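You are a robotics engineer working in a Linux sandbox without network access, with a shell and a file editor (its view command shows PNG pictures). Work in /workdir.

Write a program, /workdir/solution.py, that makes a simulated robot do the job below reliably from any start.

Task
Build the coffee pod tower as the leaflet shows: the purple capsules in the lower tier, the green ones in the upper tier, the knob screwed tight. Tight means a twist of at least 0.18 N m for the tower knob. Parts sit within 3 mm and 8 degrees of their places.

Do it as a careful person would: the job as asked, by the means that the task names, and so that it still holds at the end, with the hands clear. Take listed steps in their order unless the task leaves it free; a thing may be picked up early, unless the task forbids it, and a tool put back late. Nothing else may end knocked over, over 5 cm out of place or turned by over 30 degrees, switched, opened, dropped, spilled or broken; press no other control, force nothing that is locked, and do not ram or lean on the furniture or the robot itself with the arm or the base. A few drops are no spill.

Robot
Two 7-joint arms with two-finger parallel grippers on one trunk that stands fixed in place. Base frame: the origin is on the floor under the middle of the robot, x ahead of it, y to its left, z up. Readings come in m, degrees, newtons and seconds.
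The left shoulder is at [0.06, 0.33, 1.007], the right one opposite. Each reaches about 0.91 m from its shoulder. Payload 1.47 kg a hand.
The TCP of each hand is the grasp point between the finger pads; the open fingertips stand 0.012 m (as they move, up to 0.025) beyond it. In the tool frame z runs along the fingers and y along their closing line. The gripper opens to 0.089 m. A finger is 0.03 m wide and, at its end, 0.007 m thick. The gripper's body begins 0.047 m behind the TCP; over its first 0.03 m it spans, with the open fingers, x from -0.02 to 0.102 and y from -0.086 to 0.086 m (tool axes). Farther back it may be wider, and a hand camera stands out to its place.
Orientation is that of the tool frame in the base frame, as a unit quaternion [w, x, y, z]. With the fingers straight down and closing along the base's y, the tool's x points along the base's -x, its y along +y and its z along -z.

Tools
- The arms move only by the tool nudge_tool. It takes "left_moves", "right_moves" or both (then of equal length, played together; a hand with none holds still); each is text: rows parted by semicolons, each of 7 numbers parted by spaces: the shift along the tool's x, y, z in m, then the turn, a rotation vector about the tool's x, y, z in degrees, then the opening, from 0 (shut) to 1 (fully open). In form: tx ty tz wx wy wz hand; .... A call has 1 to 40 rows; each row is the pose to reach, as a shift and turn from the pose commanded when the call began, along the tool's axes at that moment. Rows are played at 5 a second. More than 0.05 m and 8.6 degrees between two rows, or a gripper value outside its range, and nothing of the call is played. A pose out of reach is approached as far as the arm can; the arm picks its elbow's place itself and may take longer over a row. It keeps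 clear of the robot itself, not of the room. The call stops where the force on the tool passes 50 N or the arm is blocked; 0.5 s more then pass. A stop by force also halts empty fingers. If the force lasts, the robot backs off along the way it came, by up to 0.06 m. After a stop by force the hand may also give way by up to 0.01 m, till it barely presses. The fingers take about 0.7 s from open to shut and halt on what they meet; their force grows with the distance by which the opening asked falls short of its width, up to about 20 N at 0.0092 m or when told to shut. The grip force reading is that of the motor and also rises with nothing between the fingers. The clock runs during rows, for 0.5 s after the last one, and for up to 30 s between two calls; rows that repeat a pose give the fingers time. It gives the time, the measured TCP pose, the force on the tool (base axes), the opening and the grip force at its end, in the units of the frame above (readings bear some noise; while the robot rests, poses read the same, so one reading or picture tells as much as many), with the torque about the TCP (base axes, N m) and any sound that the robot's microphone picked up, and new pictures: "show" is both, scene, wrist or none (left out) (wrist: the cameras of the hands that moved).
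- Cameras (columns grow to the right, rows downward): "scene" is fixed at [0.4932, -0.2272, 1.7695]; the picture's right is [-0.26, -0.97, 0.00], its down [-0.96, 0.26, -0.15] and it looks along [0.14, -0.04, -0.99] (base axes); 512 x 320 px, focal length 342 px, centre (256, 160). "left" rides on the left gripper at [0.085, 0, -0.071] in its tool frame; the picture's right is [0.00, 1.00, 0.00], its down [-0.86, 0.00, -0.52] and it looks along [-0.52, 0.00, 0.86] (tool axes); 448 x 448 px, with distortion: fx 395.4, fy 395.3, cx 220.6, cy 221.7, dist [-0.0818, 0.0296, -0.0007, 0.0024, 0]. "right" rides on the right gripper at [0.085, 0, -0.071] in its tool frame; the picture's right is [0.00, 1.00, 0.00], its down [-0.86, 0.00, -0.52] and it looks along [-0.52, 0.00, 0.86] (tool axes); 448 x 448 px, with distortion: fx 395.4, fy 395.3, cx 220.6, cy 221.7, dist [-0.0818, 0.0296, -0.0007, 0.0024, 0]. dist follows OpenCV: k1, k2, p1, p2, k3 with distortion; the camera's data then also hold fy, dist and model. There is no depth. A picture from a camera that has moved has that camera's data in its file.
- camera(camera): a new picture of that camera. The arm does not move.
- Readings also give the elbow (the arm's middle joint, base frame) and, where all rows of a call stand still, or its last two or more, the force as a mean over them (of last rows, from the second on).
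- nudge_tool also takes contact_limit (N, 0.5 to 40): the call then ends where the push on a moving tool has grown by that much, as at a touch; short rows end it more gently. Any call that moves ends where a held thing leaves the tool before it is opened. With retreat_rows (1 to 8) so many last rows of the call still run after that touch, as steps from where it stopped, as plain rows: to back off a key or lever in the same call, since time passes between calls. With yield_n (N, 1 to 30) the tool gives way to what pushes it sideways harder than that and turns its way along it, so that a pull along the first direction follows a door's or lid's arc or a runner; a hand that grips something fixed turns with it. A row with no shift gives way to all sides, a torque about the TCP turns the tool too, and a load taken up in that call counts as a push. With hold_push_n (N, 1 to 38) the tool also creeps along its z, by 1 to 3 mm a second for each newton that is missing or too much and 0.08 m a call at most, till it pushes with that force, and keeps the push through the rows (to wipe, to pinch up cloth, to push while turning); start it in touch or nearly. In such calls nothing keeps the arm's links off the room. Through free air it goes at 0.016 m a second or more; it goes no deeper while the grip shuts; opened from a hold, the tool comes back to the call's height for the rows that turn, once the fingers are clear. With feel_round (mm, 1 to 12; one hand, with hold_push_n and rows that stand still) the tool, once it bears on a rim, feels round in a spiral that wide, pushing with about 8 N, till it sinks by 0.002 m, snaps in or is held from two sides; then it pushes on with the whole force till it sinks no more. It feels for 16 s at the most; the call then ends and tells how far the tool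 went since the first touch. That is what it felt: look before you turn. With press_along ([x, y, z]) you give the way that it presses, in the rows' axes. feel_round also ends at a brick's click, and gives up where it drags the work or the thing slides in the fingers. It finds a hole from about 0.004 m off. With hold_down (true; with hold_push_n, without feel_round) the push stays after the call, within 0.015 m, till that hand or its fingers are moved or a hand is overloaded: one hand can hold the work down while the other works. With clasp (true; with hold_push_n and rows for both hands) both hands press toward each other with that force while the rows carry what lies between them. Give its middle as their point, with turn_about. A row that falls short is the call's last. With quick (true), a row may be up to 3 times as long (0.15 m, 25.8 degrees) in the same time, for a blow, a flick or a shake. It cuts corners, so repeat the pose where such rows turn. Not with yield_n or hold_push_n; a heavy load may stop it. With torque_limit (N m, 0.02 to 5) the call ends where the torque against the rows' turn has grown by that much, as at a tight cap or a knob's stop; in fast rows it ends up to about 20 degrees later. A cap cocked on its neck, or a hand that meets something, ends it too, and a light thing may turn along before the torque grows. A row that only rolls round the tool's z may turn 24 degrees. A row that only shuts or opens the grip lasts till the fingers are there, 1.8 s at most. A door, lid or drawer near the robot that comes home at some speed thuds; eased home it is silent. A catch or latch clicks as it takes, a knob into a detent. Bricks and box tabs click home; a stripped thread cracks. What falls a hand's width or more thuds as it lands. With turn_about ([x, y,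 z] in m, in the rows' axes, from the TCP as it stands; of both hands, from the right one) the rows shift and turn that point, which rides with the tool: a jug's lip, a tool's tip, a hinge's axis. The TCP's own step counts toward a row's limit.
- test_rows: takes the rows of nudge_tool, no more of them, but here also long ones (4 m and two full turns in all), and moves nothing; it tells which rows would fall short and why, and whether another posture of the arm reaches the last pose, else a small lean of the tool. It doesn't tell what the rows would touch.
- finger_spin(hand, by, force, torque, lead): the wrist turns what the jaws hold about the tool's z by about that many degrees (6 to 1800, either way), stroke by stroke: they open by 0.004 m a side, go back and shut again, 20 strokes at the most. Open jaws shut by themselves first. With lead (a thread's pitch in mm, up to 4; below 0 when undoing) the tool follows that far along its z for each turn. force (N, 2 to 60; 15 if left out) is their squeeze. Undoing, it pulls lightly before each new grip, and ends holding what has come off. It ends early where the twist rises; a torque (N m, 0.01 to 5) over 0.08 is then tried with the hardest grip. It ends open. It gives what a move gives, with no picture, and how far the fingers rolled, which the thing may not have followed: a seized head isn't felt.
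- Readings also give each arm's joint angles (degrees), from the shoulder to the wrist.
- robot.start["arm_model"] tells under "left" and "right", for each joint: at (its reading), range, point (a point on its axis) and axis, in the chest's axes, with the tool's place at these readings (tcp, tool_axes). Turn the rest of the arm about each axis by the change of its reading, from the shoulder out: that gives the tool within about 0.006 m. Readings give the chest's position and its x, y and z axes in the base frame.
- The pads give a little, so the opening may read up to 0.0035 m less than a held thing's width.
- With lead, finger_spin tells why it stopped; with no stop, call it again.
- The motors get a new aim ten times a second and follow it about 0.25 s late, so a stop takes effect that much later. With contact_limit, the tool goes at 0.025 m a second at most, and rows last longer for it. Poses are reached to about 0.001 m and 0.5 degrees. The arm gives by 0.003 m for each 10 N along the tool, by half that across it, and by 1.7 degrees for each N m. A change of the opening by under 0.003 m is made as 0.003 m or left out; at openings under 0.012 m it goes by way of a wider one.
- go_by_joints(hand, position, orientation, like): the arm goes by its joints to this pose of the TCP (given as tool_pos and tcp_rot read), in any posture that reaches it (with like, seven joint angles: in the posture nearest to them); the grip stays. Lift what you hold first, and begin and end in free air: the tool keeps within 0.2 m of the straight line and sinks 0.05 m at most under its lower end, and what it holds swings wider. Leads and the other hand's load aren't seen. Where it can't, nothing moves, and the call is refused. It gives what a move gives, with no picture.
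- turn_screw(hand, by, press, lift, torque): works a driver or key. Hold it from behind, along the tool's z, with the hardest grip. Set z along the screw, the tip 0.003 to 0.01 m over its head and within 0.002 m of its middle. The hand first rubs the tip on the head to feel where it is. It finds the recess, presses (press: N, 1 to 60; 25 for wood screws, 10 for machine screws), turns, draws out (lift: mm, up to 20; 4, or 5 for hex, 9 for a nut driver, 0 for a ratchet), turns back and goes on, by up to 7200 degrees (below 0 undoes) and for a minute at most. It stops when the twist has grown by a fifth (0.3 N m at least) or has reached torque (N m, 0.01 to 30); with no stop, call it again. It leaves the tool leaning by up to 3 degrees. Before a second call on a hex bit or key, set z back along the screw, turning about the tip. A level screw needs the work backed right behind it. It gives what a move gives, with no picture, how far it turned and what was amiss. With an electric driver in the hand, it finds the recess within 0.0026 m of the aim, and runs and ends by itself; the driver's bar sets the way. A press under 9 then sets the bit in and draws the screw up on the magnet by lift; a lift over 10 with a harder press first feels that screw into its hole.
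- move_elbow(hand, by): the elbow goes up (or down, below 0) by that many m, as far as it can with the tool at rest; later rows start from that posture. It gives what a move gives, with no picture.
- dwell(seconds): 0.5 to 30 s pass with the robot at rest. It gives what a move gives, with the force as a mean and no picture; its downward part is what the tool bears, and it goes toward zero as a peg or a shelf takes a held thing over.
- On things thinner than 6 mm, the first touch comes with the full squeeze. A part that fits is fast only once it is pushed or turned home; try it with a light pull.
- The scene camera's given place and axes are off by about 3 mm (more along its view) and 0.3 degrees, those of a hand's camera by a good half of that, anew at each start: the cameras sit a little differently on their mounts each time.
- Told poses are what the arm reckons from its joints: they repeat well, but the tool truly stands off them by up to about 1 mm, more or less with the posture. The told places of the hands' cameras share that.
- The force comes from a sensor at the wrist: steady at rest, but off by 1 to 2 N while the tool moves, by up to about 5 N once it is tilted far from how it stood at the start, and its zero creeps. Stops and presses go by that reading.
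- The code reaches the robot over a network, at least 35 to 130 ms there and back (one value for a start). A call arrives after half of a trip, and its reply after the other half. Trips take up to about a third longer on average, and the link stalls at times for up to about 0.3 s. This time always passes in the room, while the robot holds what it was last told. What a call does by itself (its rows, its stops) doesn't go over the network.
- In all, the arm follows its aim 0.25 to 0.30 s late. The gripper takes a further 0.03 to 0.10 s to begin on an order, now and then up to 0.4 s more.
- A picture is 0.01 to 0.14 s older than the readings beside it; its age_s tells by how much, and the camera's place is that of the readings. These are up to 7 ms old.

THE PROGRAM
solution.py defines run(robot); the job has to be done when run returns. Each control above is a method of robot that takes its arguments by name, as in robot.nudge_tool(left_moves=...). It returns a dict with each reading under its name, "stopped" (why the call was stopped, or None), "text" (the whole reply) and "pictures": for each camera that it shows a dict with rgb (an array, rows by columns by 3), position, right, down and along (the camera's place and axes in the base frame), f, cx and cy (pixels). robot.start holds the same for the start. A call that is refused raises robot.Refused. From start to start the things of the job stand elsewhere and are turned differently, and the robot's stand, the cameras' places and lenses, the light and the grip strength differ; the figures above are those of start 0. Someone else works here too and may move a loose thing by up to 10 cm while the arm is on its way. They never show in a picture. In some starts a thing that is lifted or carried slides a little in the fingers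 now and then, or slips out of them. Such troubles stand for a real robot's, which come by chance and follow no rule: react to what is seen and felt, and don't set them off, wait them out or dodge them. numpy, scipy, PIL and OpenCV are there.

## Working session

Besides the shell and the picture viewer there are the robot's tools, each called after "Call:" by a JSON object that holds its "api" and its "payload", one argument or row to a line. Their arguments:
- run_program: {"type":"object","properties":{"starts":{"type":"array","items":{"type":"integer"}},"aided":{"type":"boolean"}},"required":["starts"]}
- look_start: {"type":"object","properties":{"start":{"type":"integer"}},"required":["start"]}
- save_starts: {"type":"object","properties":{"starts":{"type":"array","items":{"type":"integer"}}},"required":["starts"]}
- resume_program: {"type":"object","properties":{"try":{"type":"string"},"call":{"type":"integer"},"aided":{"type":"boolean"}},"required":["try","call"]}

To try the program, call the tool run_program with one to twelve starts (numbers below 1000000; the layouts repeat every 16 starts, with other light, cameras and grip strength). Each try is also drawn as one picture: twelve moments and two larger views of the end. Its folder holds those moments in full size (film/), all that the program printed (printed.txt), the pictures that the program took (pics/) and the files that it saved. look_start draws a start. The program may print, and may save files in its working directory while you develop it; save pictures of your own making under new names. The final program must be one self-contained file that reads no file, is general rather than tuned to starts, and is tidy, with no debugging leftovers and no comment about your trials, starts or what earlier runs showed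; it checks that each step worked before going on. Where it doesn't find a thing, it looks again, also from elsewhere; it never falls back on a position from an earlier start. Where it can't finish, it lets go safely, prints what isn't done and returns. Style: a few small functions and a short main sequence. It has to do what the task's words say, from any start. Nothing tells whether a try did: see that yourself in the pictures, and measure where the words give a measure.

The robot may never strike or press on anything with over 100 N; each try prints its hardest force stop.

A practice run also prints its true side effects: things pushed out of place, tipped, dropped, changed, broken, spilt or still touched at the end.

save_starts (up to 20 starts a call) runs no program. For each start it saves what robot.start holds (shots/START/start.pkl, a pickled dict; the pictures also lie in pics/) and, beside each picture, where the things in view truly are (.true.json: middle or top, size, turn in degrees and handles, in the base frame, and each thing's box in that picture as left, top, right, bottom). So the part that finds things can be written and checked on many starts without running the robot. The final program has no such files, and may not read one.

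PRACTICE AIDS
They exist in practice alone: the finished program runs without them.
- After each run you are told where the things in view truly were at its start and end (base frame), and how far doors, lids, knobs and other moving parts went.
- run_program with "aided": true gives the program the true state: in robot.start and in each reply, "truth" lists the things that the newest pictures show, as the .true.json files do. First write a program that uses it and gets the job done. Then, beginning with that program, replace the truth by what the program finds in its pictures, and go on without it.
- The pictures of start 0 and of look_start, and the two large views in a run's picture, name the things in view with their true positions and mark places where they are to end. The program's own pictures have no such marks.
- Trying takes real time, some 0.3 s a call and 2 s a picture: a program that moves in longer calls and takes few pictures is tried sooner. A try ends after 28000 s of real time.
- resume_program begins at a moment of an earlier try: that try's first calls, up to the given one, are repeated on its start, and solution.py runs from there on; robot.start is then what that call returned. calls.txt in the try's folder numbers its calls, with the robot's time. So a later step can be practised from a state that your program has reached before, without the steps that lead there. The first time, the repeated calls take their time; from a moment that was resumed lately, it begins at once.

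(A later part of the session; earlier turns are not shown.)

```bash
cd /workdir && cat src/d_scene.py src/e_plan.py
```

```text
# ---------------------------------------------------------------- what stands where

YAWS = frame(turn=np.arange(0, 360, 10)[:, None] * UP)


def heights(things):
    """The table map of how high the things reach."""
    field = np.full(MAP_SHAPE, TABLE, np.float32)
    for _, corners in sorted((solid for thing in things for solid in thing.solids), key=lambda s: s[1][:, 2].max()):
        paint(field, cells(corners), corners[:, 2].max())
    return field


def grown(field, margin):
    return cv2.dilate(field, cv2.getStructuringElement(cv2.MORPH_ELLIPSE, (2 * round(margin / CELL) + 1,) * 2))


def look_up(field, points):
    column, row = np.moveaxis(np.round(cells(points)).astype(int), -1, 0)
    return field[row.clip(0, MAP_SHAPE[0] - 1), column.clip(0, MAP_SHAPE[1] - 1)]


def settle(views, kind, place):
    """The thing that the views show near a place: standing if it may be, else on its side."""
    thing = best_fit(views, [Thing(kind, place @ frame(turn=turn * UP)) for turn in kind.guesses])
    if kind.lying and (kind is KNOB or thing.support < 0.45):
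        level, rise = kind.lying
        on_side = frame((-0.7 * kind.height, 0, level), (0, 90 - rise, 0))
        lying = best_fit(views, [Thing(kind, place @ frame(turn=turn * UP) @ on_side) for turn in range(0, 360, 30)])
        return lying if lying.support > thing.support + 0.1 else thing
    return thing


def find(views, kind, count, known):
    """The things of a kind that the views bear out best, away from those that are known."""
    allowed = grown(heights(known), 0.008) < TABLE + 0.001
    found = [(likeness, settle(views, kind, place)) for likeness, place in candidates(views, kind, allowed)[:count + 3]]
    found.sort(key=lambda each: -each[0] - each[1].support)
    return [thing for likeness, thing in found[:count] if likeness > 0.45 and thing.support > 0.3]


def find_wall(views):
    """The y at which the table's top ends on the right."""
    layer = table_map(views, "blue", 0)[0] - table_map(views, "brown", 0)[0]
    near, far = np.round((np.array([0.45, 0.8]) - MAP_CORNER[0]) / CELL).astype(int)
    profile = np.median(layer[near:far, :MAP_SHAPE[1] // 3], axis=0)
    return MAP_CORNER[1] + CELL * ndimage.gaussian_filter1d(profile, 3, order=1).argmax() + 0.01


class Scene:
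    """What the robot knows of the table."""

    def __init__(self):
        self.wall = -0.45
        self.fixtures, self.loose, self.tower = [], [], []
        self.area = np.zeros(MAP_SHAPE, np.uint8)

    def heights(self, without=None):
        field = heights([thing for thing in self.fixtures + self.loose + self.tower if thing is not without])
        field[:, :round((self.wall - MAP_CORNER[1]) / CELL)] = 2.0
        return field

    def take_stock(self, views):
        self.wall, self.fixtures, self.loose = find_wall(views), [], []
        for kind in (LEAFLET, FEEDER):
            self.fixtures += find(views, kind, 1, self.tower + self.fixtures)
        for kind in (TIER, PURPLE, GREEN, KNOB, SPACER):
            wanted = sum(step[0] is kind for step in LEAFLET_STEPS) - sum(part.kind is kind for part in self.tower)
            if wanted:
                self.loose += find(views, kind, wanted, self.tower + self.fixtures + self.loose)
        if not self.area.any():
            paint(self.area, cells(np.array([thing.pose[:3, 3] for thing in self.tower + self.loose])), 1)

    def seats(self, kind, carrier, place):
        """The poses that a part may take on the tower."""
        seat = self.tower[carrier].pose @ frame(np.array(place) / 1000)
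        if kind in (TIER, SPACER):
            seat[:3, :3] = self.tower[0].pose[:3, :3]
            return seat @ YAWS[::9]
        return seat @ YAWS

    def finished(self):
        """The scene as it will be when the tower is complete."""
        future = copy(self)
        for step in LEAFLET_STEPS[len(self.tower) - 1:]:
            future.tower = future.tower + [Thing(step[0], future.seats(*step)[0])]
        return future

    def free_spots(self, part, arms):
        """A few roomy places between the parts, easy for these arms to reach."""
        room = ndimage.distance_transform_edt(self.heights(part) < TABLE + 0.001) * CELL
        places = MAP_CORNER + np.stack(np.indices(MAP_SHAPE), -1) * CELL
        merit = np.minimum(room, ndimage.distance_transform_edt(self.area) * CELL + 0.05) * self.area
        for arm in arms:
            merit *= abs(np.linalg.norm(places - arm.shoulder[:2], axis=-1) - 0.52) < 0.14
        spots = []
        while len(spots) < 4 and merit.max() > part.kind.radius + 0.008:
            spots.append(places[np.unravel_index(merit.argmax(), MAP_SHAPE)])
            merit *= np.linalg.norm(places - spots[-1], axis=-1) > 0.04
        return np.c_[np.reshape(spots, (-1, 2)), np.full(len(spots), TABLE)]


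# ---------------------------------------------------------------- choosing how to hold things

CLEARANCE = 0.014

# Ways to take a part, as lists of the hand's turn from the part's heading, its lean and its shift along the tool's x.
FROM_ABOVE = list(product(range(0, 360, 10), range(-20, 41, 10), [0]))
PLUMB = list(product(range(0, 360, 10), [0], [0]))
TIPPING = [*product([0], (-35, -30), [0]), *product([180], (45, 50, 55, 60), [0])]
ACROSS = list(product((0, 180), range(-30, 51, 10), [0]))
ENDWISE = list(product((75, 90, 105, 255, 270, 285), range(-30, 51, 10), (-0.006, 0, 0.006)))


def above(hand, z=TRAVEL):
    return hand + RISE * (z - hand[..., 2:3])


def route(arm, scene, goal):
    """The corners of a way to above the goal; the hand turns only where it has room to."""
    def roomy(hand):
        away = hand[..., :2] - arm.shoulder[:2]
        place = arm.shoulder[:2] + unit(away) * np.linalg.norm(away, axis=-1, keepdims=True).clip(0.40, 0.64)
        place = np.maximum(place, (0, scene.wall + 0.19))
        ahead = heading(place - arm.shoulder[:2])[..., None]
        return np.concatenate([place, hand[..., 2:3], hand[..., 3:4].clip(ahead - 140, ahead + 140), hand[..., 4:].clip(-15, 15)], -1)

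    start = above(arm.hand, max(arm.hand[2], TRAVEL))
    return [start, roomy(start), roomy(goal), goal]


def travel(arm, scene, goal):
    corners = route(arm, scene, goal)
    arm.move(*(corners[::3] if (abs(goal - arm.hand)[3:] < 12).all() else corners))


def rate_room(hands, width, field):
    """How far the hand stays from everything: 0 where it touches, 1 where it has ample room."""
    points = moved(tool_frame(hands), hand_points(width))
    guards = [grown(field + (field > TABLE + 0.001) * margin / 2, margin) for margin in (0.002, 0.004, 0.008, 0.012, 0.02)]
    return (points[..., 2:] > look_up(np.dstack(guards), points) + 0.001).all(axis=1).mean(axis=1)


def rate_posture(arm, scene, hands, field):
    """How far the arm stays from its limits and from the room on its way to the hand poses, from 0 to 1."""
    joints, slack, guard = np.broadcast_to(arm.joints, (len(hands), 7)), [], grown(field, 0.08)
    start, (low, high) = np.broadcast_to(arm.hand, hands.shape), arm.model["range"].T
    for goal in (*route(arm, scene, above(hands))[2:], hands):
        joints, start = arm.predict(joints, steps(start, [goal], 0.08, 20) + [goal] * 2, True)[-1], goal
        tool, links, _ = arm.links(joints)
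        elbow, wrist = links[:, 3], links[:, 4]
        slack += [2 - np.linalg.norm(tool[:, :3, 3] - goal[:, :3], axis=-1) / 0.002,
                  (np.minimum(joints - low, high - joints).min(axis=-1) - 12) / 25,
                  (joints[:, 3] - 35) / 20, (155 - joints[:, 3]) / 10, (joints[:, 5] - 22) / 20,
                  (elbow[:, 1] - scene.wall - 0.11) / 0.04, (wrist[:, 1] - scene.wall - 0.10) / 0.04,
                  (wrist[:, 2] - look_up(guard, wrist) - 0.08) / 0.03]
    return np.min(slack, axis=0).clip(0, 1)


def rate(arm, scene, hands, width, part=None):
    """The merit of hand poses for taking a part of that width or setting it down; 0 rules a pose out."""
    _, first, same = np.unique(np.round(hands.reshape(-1, 5) / (0.002, 0.002, 0.002, 5, 5)), True, True, axis=0)
    unlike, field = hands.reshape(-1, 5)[first], scene.heights(without=part)
    merit = rate_room(unlike, width + CLEARANCE, field) * (abs(unlike[:, 4]) < 62)
    if merit.any():
        merit[merit > 0] = np.minimum(merit[merit > 0], rate_posture(arm, scene, unlike[merit > 0], field))
    return merit[same].reshape(hands.shape[:-1])


def hands_for(arm, tools):
    return hand_pose(tools, heading(tools[..., :3, 3] - arm.shoulder))


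def span(part, way):
    return part.kind.height if way is ENDWISE else part.kind.width


def grasps(arm, part, way):
    """The hand poses that have the part between the fingers."""
    axis, width = part.pose[:3, 2], span(part, way)
    centre = part.pose[:3, 3] + axis * (width / 2 if way is ENDWISE else part.kind.hold)
    yaw = heading(axis if part.lies else part.pose[:3, 0])
    tools = (tool_frame([(*centre, yaw + turn, lean) for turn, lean, _ in way])
             @ frame([(shift, 0, 0.010 - fingertip(width)) for _, _, shift in way]))
    lowest = moved(tools, hand_boxes(width)[0])[..., 2].min(axis=-1)
    return hands_for(arm, frame(UP * np.maximum(TABLE + 0.003 - lowest, 0)[:, None]) @ tools)


def choose_grasp(arm, scene, part, way, goals):
    """The best hand pose for taking the part to one of the goals, or None."""
    hands, (turns, leans, shifts) = grasps(arm, part, way), np.array(way).T
    merit = rate(arm, scene, hands, span(part, way), part)
    effort = abs(leans) / 150 + abs(hands[:, 3] - arm.hand[3]) / 1500 + abs(shifts) * 20 + part.lies * abs(wrap(turns, 90)) / 80
    hands, effort, merit = hands[merit > 0], effort[merit > 0, None], merit[merit > 0, None]
    if not len(hands):
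        return None
    ends = hands_for(arm, goals @ np.linalg.inv(part.pose) @ tool_frame(hands)[:, None])
    end_merit = rate(arm, scene, ends, span(part, way), part)
    score = np.minimum(merit, end_merit) + (merit + end_merit) / 10 - effort - abs(ends[..., 3] - hands[:, 3:4]) / 1500
    return hands[np.where(end_merit > 0, score, -9).max(axis=1).argmax()] if end_merit.any() else None


def choose_goal(arm, scene, goals):
    """The index of the goal to which the held part is best brought."""
    hands = hands_for(arm, goals @ np.linalg.inv(arm.held.pose))
    merit = rate(arm, scene, hands, arm.width)
    if not merit.any():
        raise Failed(f"the hand has no room to set the {arm.held.kind.name} down")
    return np.where(merit > 0, merit - abs(hands[:, 3] - arm.hand[3]) / 1000, -9).argmax()


def easy_goals(arms, scene, part, rest, way):
    """Poses like rest, at free spots within the arms' reach, from which the first arm can well take the part that way."""
    spots = scene.free_spots(part, arms)
    if not len(spots):
        raise Failed(f"there is no free place for the {part.kind.name}")
    goals = (frame(spots)[:, None] @ YAWS[::2] @ frame((*-rest[:2, 3], -TABLE)) @ rest).reshape(-1, 4, 4)
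    hands = np.array([grasps(arms[0], Thing(part.kind, goal), way) for goal in goals])
    merit = rate(arms[0], scene.finished(), hands, part.kind.width, part).max(axis=1)
    return goals[merit >= 0.7 * merit.max()]
```

```bash
cd /workdir && cat src/f_job.py src/z_dev.py build.sh
```

```text
# ---------------------------------------------------------------- handling

def lower(arm, z, limit=3):
    """Goes straight down to a height, or to a touch, and tells how far it stays above that height."""
    arm.play(steps(arm.hand, [above(arm.hand, z)], 0.004)[:40], contact_limit=limit)
    return arm.hand[2] - z


def check_grip(arm):
    if arm.width < arm.opening + 0.002:
        raise Failed(f"the {arm.held.kind.name} has left the fingers")


def see_again(view, part):
    turns = (0, -20, 20) if part.lies else part.kind.guesses
    seen = best_fit([view], [Thing(part.kind, part.middle @ frame(turn=turn * part.pose[2, :3]) @ np.linalg.inv(part.middle) @ part.pose) for turn in turns])
    log("  pick look", part.kind.name, seen.pose[:3, 3], "shift", (seen.pose - part.pose)[:2, 3] * 1000, "%.2f" % seen.support)
    if seen.support < 0.3:
        raise Failed(f"the {part.kind.name} is no longer where it was")
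    part.pose = seen.pose


def pick(arm, scene, part, way, goals):
    """Takes the part so that it can go to one of the goals."""
    arm.opening = FULL_OPENING
    for looked in (False, True):
        grasp = choose_grasp(arm, scene, part, way, goals)
        if grasp is None:
            raise Failed(f"the hand has no room to take the {part.kind.name}")
        travel(arm, scene, above(grasp))
        if not looked:
            see_again(View(arm), part)
    log("  grasp", grasp)
    width = span(part, way)
    arm.opening = width + CLEARANCE
    arm.move(grasp + 0.04 * RISE)
    if lower(arm, grasp[2]) > 0.003 and lower(arm, grasp[2]) > 0.003:
        raise Failed(f"the hand met something on its way to the {part.kind.name}")
    arm.grip(width - (0.006 if part.kind.solids is CAPSULE else 0.012))
    if abs(arm.width - width) > 0.004:
        raise Failed(f"the fingers missed the {part.kind.name}")
    scene.loose.remove(part)
    arm.held = Thing(part.kind, np.linalg.inv(tool_frame(grasp)) @ part.pose)


def see_in_hand(arm):
    """Looks how the held part sits in the fingers."""
    view, kind, hold = View(arm), arm.held.kind, arm.held.pose
    pivot = arm.tool @ frame(hold[:3, 3] + hold[:3, 2] * kind.hold, (0, np.degrees(np.arctan2(hold[0, 2], hold[2, 2])), 0))
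    seen = fit([view], [Thing(kind, arm.tool @ hold)], (0.004, 0.0007, 0.004, 0, 6, 4), pivot)[0]
    change = np.linalg.inv(pivot) @ seen.pose @ np.linalg.inv(view.tool @ hold) @ pivot
    log("  in hand", change[:3, 3] * 1000, rotation_vector(change[:3, :3]), "%.2f" % seen.support)
    arm.held.pose, view.hidden = np.linalg.inv(arm.tool) @ seen.pose, seen.solids
    return view


def bring(arm, scene, goals):
    """Carries the held part over the best of the goals, and gives that one's index."""
    index = choose_goal(arm, scene, goals)
    travel(arm, scene, above(hands_for(arm, goals[index] @ np.linalg.inv(arm.held.pose))))
    check_grip(arm)
    return index


def approach(arm, scene, goal):
    """Brings the held part to just over what lies under the goal; gives the hand's height at the goal."""
    hand = hands_for(arm, goal @ np.linalg.inv(arm.held.pose))
    beneath = look_up(grown(scene.heights(), arm.held.kind.radius), goal[:3, 3])
    log("  place", hand)
    arm.move(above(hand), hand + RISE * (max(beneath - goal[2, 3], 0) + 0.012))
    return hand[2]


def let_go(arm):
    arm.held = None
    arm.grip(min(arm.width + CLEARANCE, FULL_OPENING))
    arm.move(above(arm.hand))


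def put_down(arm, scene, goals):
    part = Thing(arm.held.kind, goals[bring(arm, scene, goals)])
    if not part.lies:
        see_in_hand(arm)
    lower(arm, approach(arm, scene, part.pose) - 0.001, 1.5)
    check_grip(arm)
    let_go(arm)
    scene.loose.append(part)
    return part


def feel_for_hole(arm):
    down = arm.tool[:3, :3].T @ -UP
    arm.play([arm.hand] * 5, hold_push_n=4, feel_round=2, press_along=down.tolist())


def insert(arm, z):
    """Lowers the held part into its seat, feeling for the way in where it catches."""
    yaw = arm.hand[3]
    for turn in (0, 0, 5, -5, 10, -10):
        gap = lower(arm, z - 0.0005)
        check_grip(arm)
        log("  gap", gap)
        if gap < 0.003:
            return
        if turn:
            arm.move(np.array([*arm.hand[:3] + 0.003 * UP, yaw + turn, arm.hand[4]]))
        feel_for_hole(arm)
    raise Failed(f"the {arm.held.kind.name} does not go into its place")


def see_tower(view, scene):
    tower = fit([view], scene.tower, (0.003, 0.003, 0, 0, 0, 2), frame(scene.tower[0].pose[:3, 3]))
    log("  tower shift", (tower[0].pose - scene.tower[0].pose)[:2, 3] * 1000, "%.1f" % wrap(heading(tower[0].pose[:3, 0]) - heading(scene.tower[0].pose[:3, 0])), "%.2f" % tower[0].support)
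    if tower[0].support < 0.2:
        raise Failed("the tower is no longer where it was")
    scene.tower = tower


def check_seated(arm, scene, part):
    """Looks whether the part sits in its place, and counts it to the tower."""
    view = View(arm)
    scene.tower.append(part)
    see_tower(view, scene)
    part = scene.tower.pop()
    seen = fit([view], [part], (0.003, 0.003, 0, 0, 0, 4))[0]
    log("  seated", (seen.pose - part.pose)[:2, 3] * 1000, "%.1f" % wrap(heading(seen.pose[:3, 0]) - heading(part.pose[:3, 0])), "%.2f" % seen.support)
    if seen.support < 0.25 or distance(seen.pose, part.pose) > 0.004:
        raise Failed(f"the {part.kind.name} does not sit in its place")
    part.pose[:3, :3] = seen.pose[:3, :3]
    scene.tower.append(part)


def screw_tight(arm, scene):
    pose = arm.hand.copy()
    pose[2], pose[4] = scene.tower[7].pose[2, 3] + 0.088, 0
    for _ in range(6):
        reply = arm.call("finger_spin", hand=arm.side, by=720, lead=3, torque=0.25)
        arm.opening = KNOB.width + CLEARANCE
        if "twist" in (reply["stopped"] or ""):
            return
        arm.move(pose)
    raise Failed("the knob does not get tight")


def way_to_use(part):
    return TIPPING if part.lies else PLUMB if part.kind is KNOB else FROM_ABOVE


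def ways_to_shift(part):
    return (ACROSS, ENDWISE) if part.lies else (FROM_ABOVE,)


def shift_aside(arms, scene, part):
    """Moves a part that is hard to take to an easy place, with the other arm if need be."""
    for users, way in product((arms[:1], arms), ways_to_shift(part)):
        arm, goals = users[-1], easy_goals(users, scene, part, part.pose, way_to_use(part))
        if choose_grasp(arm, scene, part, way, goals) is not None:
            for idle in users[:-1]:
                park(idle, scene)
            pick(arm, scene, part, way, goals)
            part = put_down(arm, scene, goals)
            for helper in users[1:]:
                park(helper, scene)
            return part
    raise Failed(f"neither hand can take the {part.kind.name}")


def make_room(arms, scene):
    """Moves away the parts that the finished tower would hem in."""
    future = scene.finished()
    future.loose = []
    for part in [part for part in scene.loose if part.kind is not TIER]:
        if all(rate(arms[0], future, grasps(arms[0], part, way), span(part, way)).max() < 0.25 for way in ways_to_shift(part)):
            if distance(part.pose, scene.tower[0].pose) < 0.18:
                shift_aside(arms, scene, part)


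def take(arms, scene, part, goals):
    if choose_grasp(arms[0], scene, part, way_to_use(part), goals) is None:
        part = shift_aside(arms, scene, part)
    pick(arms[0], scene, part, way_to_use(part), goals)


def add_part(arms, scene, kind, carrier, place):
    arm = arms[0]
    if scene.tower[carrier].kind is SPACER:
        make_room(arms, scene)
    parts = [part for part in scene.loose if part.kind is kind]
    if not parts:
        raise Failed(f"no {kind.name} is to be seen")
    part = min(parts, key=lambda part: (part.lies, distance(part.pose, scene.tower[0].pose)))
    if part.lies:
        standing = Thing(kind, frame(TABLE * UP))
        goals = easy_goals([arm], scene, part, standing.pose, way_to_use(standing))
        take(arms, scene, part, goals)
        part = put_down(arm, scene, goals)
    take(arms, scene, part, scene.seats(kind, carrier, place))
    index = bring(arm, scene, scene.seats(kind, carrier, place))
    see_tower(see_in_hand(arm), scene)
    part = Thing(kind, scene.seats(kind, carrier, place)[index])
    insert(arm, approach(arm, scene, part.pose))
    if kind is KNOB:
        screw_tight(arm, scene)
        part.pose = part.pose @ frame(-0.010 * UP)
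    let_go(arm)
    check_seated(arm, scene, part)


# ---------------------------------------------------------------- the job

VIEWPOINTS = np.array([(0.42, -0.25, 1.1, -70, 40), (0.58, -0.25, 1.1, -40, 45), (0.62, -0.15, 1.1, 0, 40),
                       (0.58, 0.02, 1.1, 20, 35), (0.42, 0.02, 1.1, 30, 31), (0.42, -0.18, 1.1, 0, 31)])
MOUNT_SPREAD = (0.002, 0.002, 0.002, 0.2, 0.2, 0.2)


def park(arm, scene):
    arm.opening = FULL_OPENING
    travel(arm, scene, np.array([0.40, 0.42 if arm.side == "left" else -0.26, 1.08, 0, 0]))


def survey(arm, scene):
    arm.opening = FULL_OPENING
    travel(arm, scene, VIEWPOINTS[0])
    views = []
    for viewpoint in VIEWPOINTS:
        if views:
            arm.move(viewpoint)
        views.append(View(arm))
    return views


def find_base(arm, scene, views):
    """Measures the base and its post from all round, and with them the camera's place on the hand."""
    base = fit(views, [Thing(BASE, candidates(views, BASE)[0][1])], (0.01, 0.01, 0, 0, 0, 0), mount_spread=MOUNT_SPREAD)[0]
    ahead, close = heading(base.pose[:3, 3] - arm.shoulder), []
    travel(arm, scene, np.array([*base.pose[:2, 3], TRAVEL, ahead - 100, 0]))
    for turn in (-100, -35, 30, 95):
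        arm.move(np.array([*base.pose[:2, 3], 0.89, ahead + turn, 0]))
        close.append(View(arm))
    base = fit(views + close, [base], (0.01, 0.01, 0, 0, 0, 0), mount_spread=MOUNT_SPREAD)[0]
    base = max((fit(close, [Thing(BASE, base.pose @ frame(turn=turn * UP))], (0.001, 0.001, 0, 0, 0, 10),
                    reaches=(3, 3, 2, 2))[0] for turn in range(0, 90, 15)), key=lambda thing: thing.support)
    scene.tower = fit(views + close, [base], (0.01, 0.01, 0, 0, 0, 5), reaches=(3, 3, 2, 2), mount_spread=MOUNT_SPREAD)
    log("  base", base.pose[:3, 3], heading(base.pose[:3, 0]), base.support, "mount", arm.mount[:3, 3] * 1000)


def run(robot):
    arms, scene = (Arm(robot, "right"), Arm(robot, "left")), Scene()
    park(arms[1], scene)
    views = survey(arms[0], scene)
    scene.wall = find_wall(views)
    find_base(arms[0], scene, views)
    scene.take_stock(views)
    for step in LEAFLET_STEPS:
        for attempt in range(3):
            try:
                log("STEP", step[0].name)
                add_part(arms, scene, *step)
                break
            except Failed as failure:
                log("FAILED", failure)
                print(step[0].name, failure)
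                if arms[0].held and arms[0].opening < arms[0].width - 0.002:
                    return
                let_go(arms[0])
                scene.take_stock(survey(arms[0], scene))
        else:
            return
    park(arms[0], scene)

# ---- dev harness
import pickle as _pk, time as _time, traceback as _tb
np.set_printoptions(precision=4, suppress=True, linewidth=250)
_LOG = []
def log(*a):
    _LOG.append(' '.join(str(x) for x in a))
def _strip(r):
    r = dict(r); r['pictures'] = {k: {a: b for a, b in p.items() if a != 'rgb'} for k, p in (r.get('pictures') or {}).items()}
    return r
class _Proxy:
    def __init__(s, r): s._r = r; s.start = r.start; s.Refused = r.Refused; s.calls = [('start', {}, _strip(r.start))]
    def __getattr__(s, name):
        def f(**k):
            r = getattr(s._r, name)(**k); s.calls.append((name, k, _strip(r)))
            side = k.get('hand') or k.get('camera') or ('left' if 'left_moves' in k else 'right')
            if name == 'camera': log('#%d' % (len(s.calls) - 1), 'camera', side); return r
            opt = {a: (len(b.split(';')) if 'moves' in a else np.round(b, 3).tolist() if not isinstance(b, str) else b) for a, b in k.items()}
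            note = [l for l in r['text'].split('\n') if not l.startswith(('left_', 'right_', 't:', 'chest', 'right joints', 'left joints'))]
            log('#%d' % (len(s.calls) - 1), name[:5], *opt.values(), 't', r['t'], r[side + '_tool_pos'], np.round(r[side + '_joint angles']).astype(int).tolist(), 'ey', r[side + '_elbow'][1], 'F', r[side + '_wrist_force'][2], 'w', r[side + '_width'], note or '')
            return r
        return f
_run = run
def run(robot):
    p = _Proxy(robot); t0 = _time.time()
    try: _run(p)
    except Exception:
        log(_tb.format_exc()); raise
    finally:
        log('real time', _time.time() - t0)
        _pk.dump(p.calls, open('calls.pkl', 'wb')); open('log.txt', 'w').write('\n'.join(_LOG) + '\n')
#!/bin/sh
# dev build: with logging
cat /workdir/src/[a-y]_*.py /workdir/src/z_dev.py > /workdir/solution.py
```

```bash
cd /workdir && cat dev.py lg.py mkexp.py x1.py; ls runs/013_start5 runs/013_start5/pics | head -40; cat runs/015_start5/printed.txt | cut -c1-220 | head -80
```

```text
import pickle,glob,os,numpy as np,cv2
from PIL import Image
np.set_printoptions(precision=4,suppress=True,linewidth=200)
def calls(run):
    run=glob.glob(f'/workdir/runs/{run}*')[0] if not os.path.isdir(run) else run
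    C=pickle.load(open(run+'/calls.pkl','rb'))
    files={c:sorted(glob.glob(f'{run}/pics/*_{c}.png')) for c in ('left','right','scene')}
    for i,(n,k,r) in enumerate(C):
        for cam,p in r['pictures'].items():
            p['rgb']=np.array(Image.open(files[cam].pop(0)).convert('RGB'))
    return C
def shots(run):
    out=[]; last={}
    for i,(n,k,r) in enumerate(calls(run)):
        last={**last,**r,'call':i}
        if n=='camera': out.append(last)
    return out
def truth(replies):
    out=[]
    for r in replies:
        for t in r.get('truth',[]):
            if not any(o['name']==t['name'] and o['centre']==t['centre'] for o in out): out.append(t)
    return out
def sheet(ims,name,cols):
    h=max(i.shape[0] for i in ims); w=max(i.shape[1] for i in ims)
    W=np.zeros((h*((len(ims)+cols-1)//cols),w*cols,3),np.uint8)
    for k,i in enumerate(ims):
        if i.ndim==2: i=np.dstack([i]*3)
        W[k//cols*h:k//cols*h+i.shape[0],k%cols*w:k%cols*w+i.shape[1]]=i
    Image.fromarray(W).save('/workdir/v/'+name)
def load_src(*names):
    G={}; exec(compile(''.join(open(f).read() for f in sorted(glob.glob('/workdir/src/[a-y]_*.py')) if not names or os.path.basename(f)[0] in names),'src','exec'),G); return G
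RUNS=['011_start2','011_start4']+[f'012_start{s}' for s in (0,5,6,7,9,13,15)]
import types
def view(G,r,arm=None,cam='right',w=None):
    rob=types.SimpleNamespace(start={**START,**r},camera=lambda camera:r)
    A=G['Arm'](rob,cam)
    if w: A.width=w
    v=G['View'](A)
    if arm is not None: v.arm=arm
    return v
START=pickle.load(open('/workdir/shots/0/start.pkl','rb'))
def views(G,S):
    V=[view(G,r) for r in S]
    for v in V: v.arm=V[0].arm
    return V
NAMES={'base':'BASE','tier':'TIER','purple':'PURPLE','green':'GREEN','spacer':'SPACER','knob':'KNOB','tower leaflet':'LEAFLET','feeder':'FEEDER'}
def overlay(G,v,things,size=400,pad=12,gamma=1):
    P,N,St=G['outline'](v,[s for t in things for s in t.solids]); uv=v.project(P)
    allp=v.project(np.vstack([c for t in things for _,c in t.solids])).clip(0,448)
    m=(allp.min(0)+allp.max(0))/2; h=(allp.max(0)-allp.min(0)).max()/2+pad; S=size/2/h
    im=cv2.warpAffine((255*(v.rgb.clip(0,255)/255)**gamma).astype(np.uint8),np.array([[S,0,(h-m[0])*S],[0,S,(h-m[1])*S]]),(size,size),flags=cv2.INTER_CUBIC)
    if len(P):
        off,w=G['find_edges'](v,uv,N,St,3)
        for p,o,ww in zip((uv-m+h)*S,off,w): cv2.circle(im,tuple(np.round(p*16).astype(int)),20,(0,255,0) if abs(o)<1.2 and ww>0.5 else (255,0,0),-1,cv2.LINE_AA,4)
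    return im
def calibrated(G,run):
    S=shots(run); V=views(G,S); T=truth(S); Thing,fit,BASE,frame,UP=(G[k] for k in('Thing','fit','BASE','frame','UP'))
    b=Thing(BASE,G['candidates'](V[:6],BASE)[0][1]); ms=(0.002,0.002,0.002,0.2,0.2,0.2)
    b=fit(V,[b],(0.01,0.01,0,0,0,0),mount_spread=ms)[0]
    b=max([fit(V[6:],[Thing(BASE,b.pose@frame(turn=UP*a))],(0.001,0.001,0,0,0,10),reaches=(3,3,2,2))[0] for a in range(0,90,15)],key=lambda t:t.support)
    return V,T,fit(V,[b],(0.01,0.01,0,0,0,5),reaches=(3,3,2,2),mount_spread=ms)[0]
import sys,re,glob
# compact digest of a log: one line per step
for run in sys.argv[1:]:
  for d in sorted(glob.glob(f'/workdir/runs/{run}')):
    out=[];n=0
    for l in open(d+'/log.txt'):
        l=l.rstrip()
        if l.startswith('#'):
            n=l.split()[0]
            m=re.search(r"\['(.*)'\]$",l)
            if m and 'rolled' in l: out[-1]+=' S'+re.sub(r'[^0-9. ]','',m.group(1)).split()[0]+('T' if 'twist' in l else '')
            elif m and 'felt' in l or 'feel' in l: out[-1]+=' FEEL'
            continue
        l=re.sub(r'(-?\d+\.\d)\d+',r'\1',l) if not any(k in l for k in('gap','look','grasp','place','base')) and False else l
        w=l.split()
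        f=[float(x) for x in re.findall(r'-?\d+\.?\d*(?:e-?\d+)?',l)]
        if l.startswith('STEP'): out.append(f'{n} {w[1][:3]}')
        elif 'pick look' in l: out[-1]+=' L(%.0f,%.0f %.2f)'%(f[3],f[4],f[5])
        elif w[0]=='grasp': out[-1]+=' g%d/%d'%(f[3],round(f[4]))
        elif w[0]=='place': out[-1]+=' p%d/%d'%(f[3],round(f[4]))
        elif 'in hand' in l: out[-1]+=' H(%.1f,%.1f,%.1f r%.0f,%.0f %.2f)'%(f[0],f[1],f[2],f[4],f[5],f[6])
        elif 'tower shift' in l: out[-1]+=' T(%.1f,%.1f,%.0f %.2f)'%tuple(f[:4])
        elif 'seated' in l: out[-1]+=' V(%.1f,%.1f,%.0f %.2f)'%tuple(f[:4])
        elif w[0]=='gap': out[-1]+=' d%.1f'%(f[0]*1000)
        elif w[0]=='FAILED': out[-1]+=f' {n} !'+l[7:70]
        else: out.append(l[:150])
    print('==',d.split('/')[-1]); print('\n'.join(out))
# builds an experiment solution.py for resume_program: mkexp.py RUN file
import sys,glob,pickle,numpy as np
C=pickle.load(open(glob.glob(f'/workdir/runs/{sys.argv[1]}')[0]+'/calls.pkl','rb')); S=C[0][2]
src=''.join(open(f).read() for f in sorted(glob.glob('/workdir/src/[a-y]_*.py')))
pre='\n_MODEL=%r\n'%{k:{a:np.array(b).tolist() for a,b in v.items()} for k,v in S['arm_model'].items()}
pre+='''
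def arm_for(robot,side='right'):
    robot.start=dict(robot.start); robot.start.setdefault('arm_model',_MODEL)
    return Arm(robot,side)
def tr(robot,*names):
    T=robot.camera(camera='right')['truth']
    return ' | '.join('%s %s y%d t%d'%(t['name'].split()[-1][:4],np.round(np.array(t['centre'])*1000).astype(int).tolist(),t['yaw'],t['tilt']) for t in T if any(n in t['name'] for n in names))
def st(A,r): return '%s z%s yaw %.0f F%s T%s w%.4f t%.0f %s'%((A.hand[:3]*1000).round(1),np.degrees(A.tool[:2,2]).round(1),A.hand[3],r['right_wrist_force'],r['right_ft_torque'],A.width,r['t'],(r['stopped'] or '')[:60])
'''
open('/workdir/solution.py','w').write(src+pre+open(sys.argv[2]).read()+open('/workdir/src/z_dev.py').read())
def rel(robot):
    T={t['name']:t for t in robot.camera(camera='right')['truth']}; b,k=T['pod tower base'],T['tower knob']
    return 'base %s y%d t%d knob z%.3f rel %d'%(b['centre'][:2],b['yaw'],b['tilt'],k['centre'][2],(k['yaw']-b['yaw'])%360)
def roll(A,rows,**k):
    return A.call('nudge_tool',right_moves='; '.join(f'0 0 0 0 0 {a} {w/0.089:.4f}' for a,w in rows),**k)
def run(robot):
    A=arm_for(robot); print(rel(robot))
    r=roll(A,[(15,0.018),(30,0.018),(30,0.018)]); print(st(A,r))
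    A.grip(0.040); print(rel(robot))
    az=heading(A.hand[:3]-A.shoulder)
    A.move(np.array([0.5422,-0.2042,0.902,az+110,0]))
    for k in range(12):
        rows=[(0,0.022)]*4+[(24*j,0.022) for j in range(1,11)]+[(240,0.022)]+[(240,0.040)]*3+[(240-24*j,0.040) for j in range(1,11)]+[(0,0.04)]
        r=roll(A,rows,torque_limit=0.08); print(st(A,r),A.joints.round(),'\n    ',rel(robot) if k%3==0 or r['stopped'] else '')
        if r['stopped']: break
    A.grip(0.040); A.move(np.array([*A.hand[:3],az+60,0])); A.grip(0); print(rel(robot))
    for k in range(10):
        r=roll(A,[(4,0),(4,0),(4,0)]); print(r['right_ft_torque'],r['right_gripper_force'],rel(robot))
    for tq in (0.22,0.25,0.3,0.3,0.35):
        r=A.call('finger_spin',hand='right',by=100,lead=4,torque=tq,force=60); print(tq,st(A,r),r['text'].split('\n')[-3:-1],'\n    ',rel(robot))
runs/013_start5:
calls.pkl
calls.txt
film
film.png
log.txt
pics
printed.txt
solution.py

runs/013_start5/pics:
000_left.json
000_left.png
000_right.json
000_right.png
000_scene.json
000_scene.png
006_right.json
006_right.png
008_right.json
008_right.png
014_right.json
014_right.png
017_right.json
017_right.png
020_right.json
020_right.png
022_right.json
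022_right.png
029_right.json
029_right.png
032_right.json
032_right.png
035_right.json
035_right.png
039_right.json
039_right.png
051_right.json
051_right.png
060_right.json
base [0.542, -0.204] y-103 t0 knob z0.875 rel 235
[ 542.4 -204.6  904.5] z[ 0.3 -0.4] yaw -66 F[1.1, -2.0, 0.2] T[-0.07, 0.08, -0.01] w0.0292 t469 
base [0.542, -0.203] y-103 t0 knob z0.875 rel 205
[ 542.3 -204.7  902.2] z[0.1 0.1] yaw 125 F[-0.3, -0.1, 0.4] T[0.01, -0.06, -0.02] w0.0397 t486  [-104.  -22.  113.  116.   24.   58. -128.] 
     base [0.542, -0.206] y-108 t0 knob z0.874 rel 330
[ 541.8 -204.3  901.9] z[-0.1  0.2] yaw 125 F[-0.3, 0.2, 0.4] T[-0.02, -0.04, -0.02] w0.0405 t495  [-104.  -22.  112.  116.   24.   58. -128.] 
     
[ 541.8 -204.4  902.5] z[0.2 0.3] yaw 125 F[0.2, 0.3, -0.2] T[-0.03, 0.03, -0.01] w0.0397 t504  [-103.  -22.  112.  116.   25.   58. -128.] 
     
[ 542.  -204.8  902.4] z[0.  0.3] yaw 125 F[0.1, 0.1, 0.2] T[-0.01, 0.01, -0.02] w0.0397 t511  [-103.  -22.  112.  116.   25.   58. -128.] 
     base [0.542, -0.204] y-124 t0 knob z0.872 rel 347
[ 541.8 -204.8  902. ] z[ 0.3 -0. ] yaw 125 F[0.0, 0.8, 0.3] T[-0.11, 0.0, -0.02] w0.0397 t519  [-102.  -23.  111.  116.   25.   58. -128.] 
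     
[ 542.4 -204.3  902.8] z[-0.   0.2] yaw 125 F[0.1, 0.6, -0.2] T[-0.08, 0.02, -0.01] w0.0397 t527  [-103.  -23.  111.  115.   26.   59. -129.] 
     
[ 542.1 -205.2  902.6] z[0.2 0.3] yaw 125 F[0.2, 0.4, 0.1] T[-0.06, 0.02, -0.02] w0.0397 t534  [-102.  -23.  111.  116.   26.   58. -129.] 
     base [0.542, -0.204] y-126 t0 knob z0.869 rel 348
[ 542.4 -204.5  902.3] z[0.1 0.1] yaw 125 F[-0.1, 0.3, 0.1] T[-0.05, -0.01, 0.0] w0.0397 t542  [-102.  -24.  110.  116.   27.   59. -130.] 
     
[ 542.4 -204.4  901.9] z[ 0.1 -0.1] yaw 125 F[-0.3, 0.1, 0.3] T[-0.02, -0.04, -0.02] w0.0397 t550  [-101.  -24.  110.  116.   27.   59. -130.] 
     
[ 541.3 -205.6  902.5] z[-0.2  0.1] yaw 111 F[-2.1, 0.8, 0.8] T[-0.07, -0.04, 0.0] w0.0300 t552 stopped in row 7 (right hand): the torque grew by the amount [-100.  -27.  107.  115.   30.   60. -118.] 
     base [0.54, -0.204] y-146 t0 knob z0.867 rel 235
base [0.541, -0.204] y-146 t1 knob z0.868 rel 235
[-0.01, -0.13, 0.03] 27.6 base [0.543, -0.202] y-149 t1 knob z0.868 rel 235
[0.02, -0.13, 0.03] 27.8 base [0.544, -0.201] y-151 t1 knob z0.868 rel 232
[-0.14, -0.26, 0.07] 27.5 base [0.546, -0.202] y-154 t1 knob z0.868 rel 231
[-0.2, -0.26, 0.06] 28.0 base [0.547, -0.204] y-156 t1 knob z0.868 rel 229
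[-0.23, -0.26, 0.03] 27.9 base [0.547, -0.207] y-160 t1 knob z0.868 rel 229
[-0.21, -0.12, -0.02] 28.3 base [0.544, -0.209] y-164 t0 knob z0.868 rel 229
[-0.09, -0.03, 0.01] 27.6 base [0.543, -0.206] y-168 t0 knob z0.867 rel 229
[-0.05, -0.01, 0.07] 27.5 base [0.544, -0.205] y-169 t0 knob z0.867 rel 226
[-0.01, 0.01, 0.09] 28.0 base [0.544, -0.205] y-169 t0 knob z0.867 rel 223
[0.02, -0.02, 0.12] 27.8 base [0.544, -0.205] y-169 t0 knob z0.867 rel 219
0.22 [ 542.2 -206.6  901.8] z[-0.2 -0. ] yaw -66 F[0.1, 0.2, -0.1] T[-0.04, 0.01, -0.01] w0.0443 t578  ['chest axes: [[1.0, 0.0, 0.0], [0.0, 1.0, 0.0], [0.0, 0.0, 1.0]]', 'fingers rolled: 100.0'] 
     base [0.543, -0.209] y100 t0 knob z0.867 rel 211
0.25 [ 542.4 -206.3  901.5] z[ 0.2 -0. ] yaw -97 F[-0.2, 0.3, 0.1] T[-0.04, -0.03, -0.02] w0.0448 t593 the twist at the wrist rose to the torque asked for ['fingers rolled: 16.0', 'strokes: 2'] 
     base [0.542, -0.209] y74 t0 knob z0.867 rel 209
0.3 [ 542.3 -205.1  900.8] z[ 0.1 -0.2] yaw -148 F[0.3, 0.2, 0.3] T[-0.02, 0.05, -0.01] w0.0443 t612  ['chest axes: [[1.0, 0.0, 0.0], [0.0, 1.0, 0.0], [0.0, 0.0, 1.0]]', 'fingers rolled: 100.0'] 
     base [0.541, -0.206] y-6 t0 knob z0.867 rel 209
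0.3 [ 541.3 -204.2  900.4] z[ 0.1 -0.6] yaw -130 F[0.0, 0.2, 0.1] T[-0.04, 0.01, -0.01] w0.0443 t652  ['chest axes: [[1.0, 0.0, 0.0], [0.0, 1.0, 0.0], [0.0, 0.0, 1.0]]', 'fingers rolled: 100.0'] 
     base [0.54, -0.205] y-98 t0 knob z0.867 rel 208
0.35 [ 540.4 -202.3  899.9] z[ 0.3 -0.7] yaw -169 F[0.2, 0.3, 0.0] T[-0.05, 0.03, -0.02] w0.0443 t668  ['chest axes: [[1.0, 0.0, 0.0], [0.0, 1.0, 0.0], [0.0, 0.0, 1.0]]', 'fingers rolled: 100.0'] 
     base [0.538, -0.203] y174 t0 knob z0.867 rel 209
```

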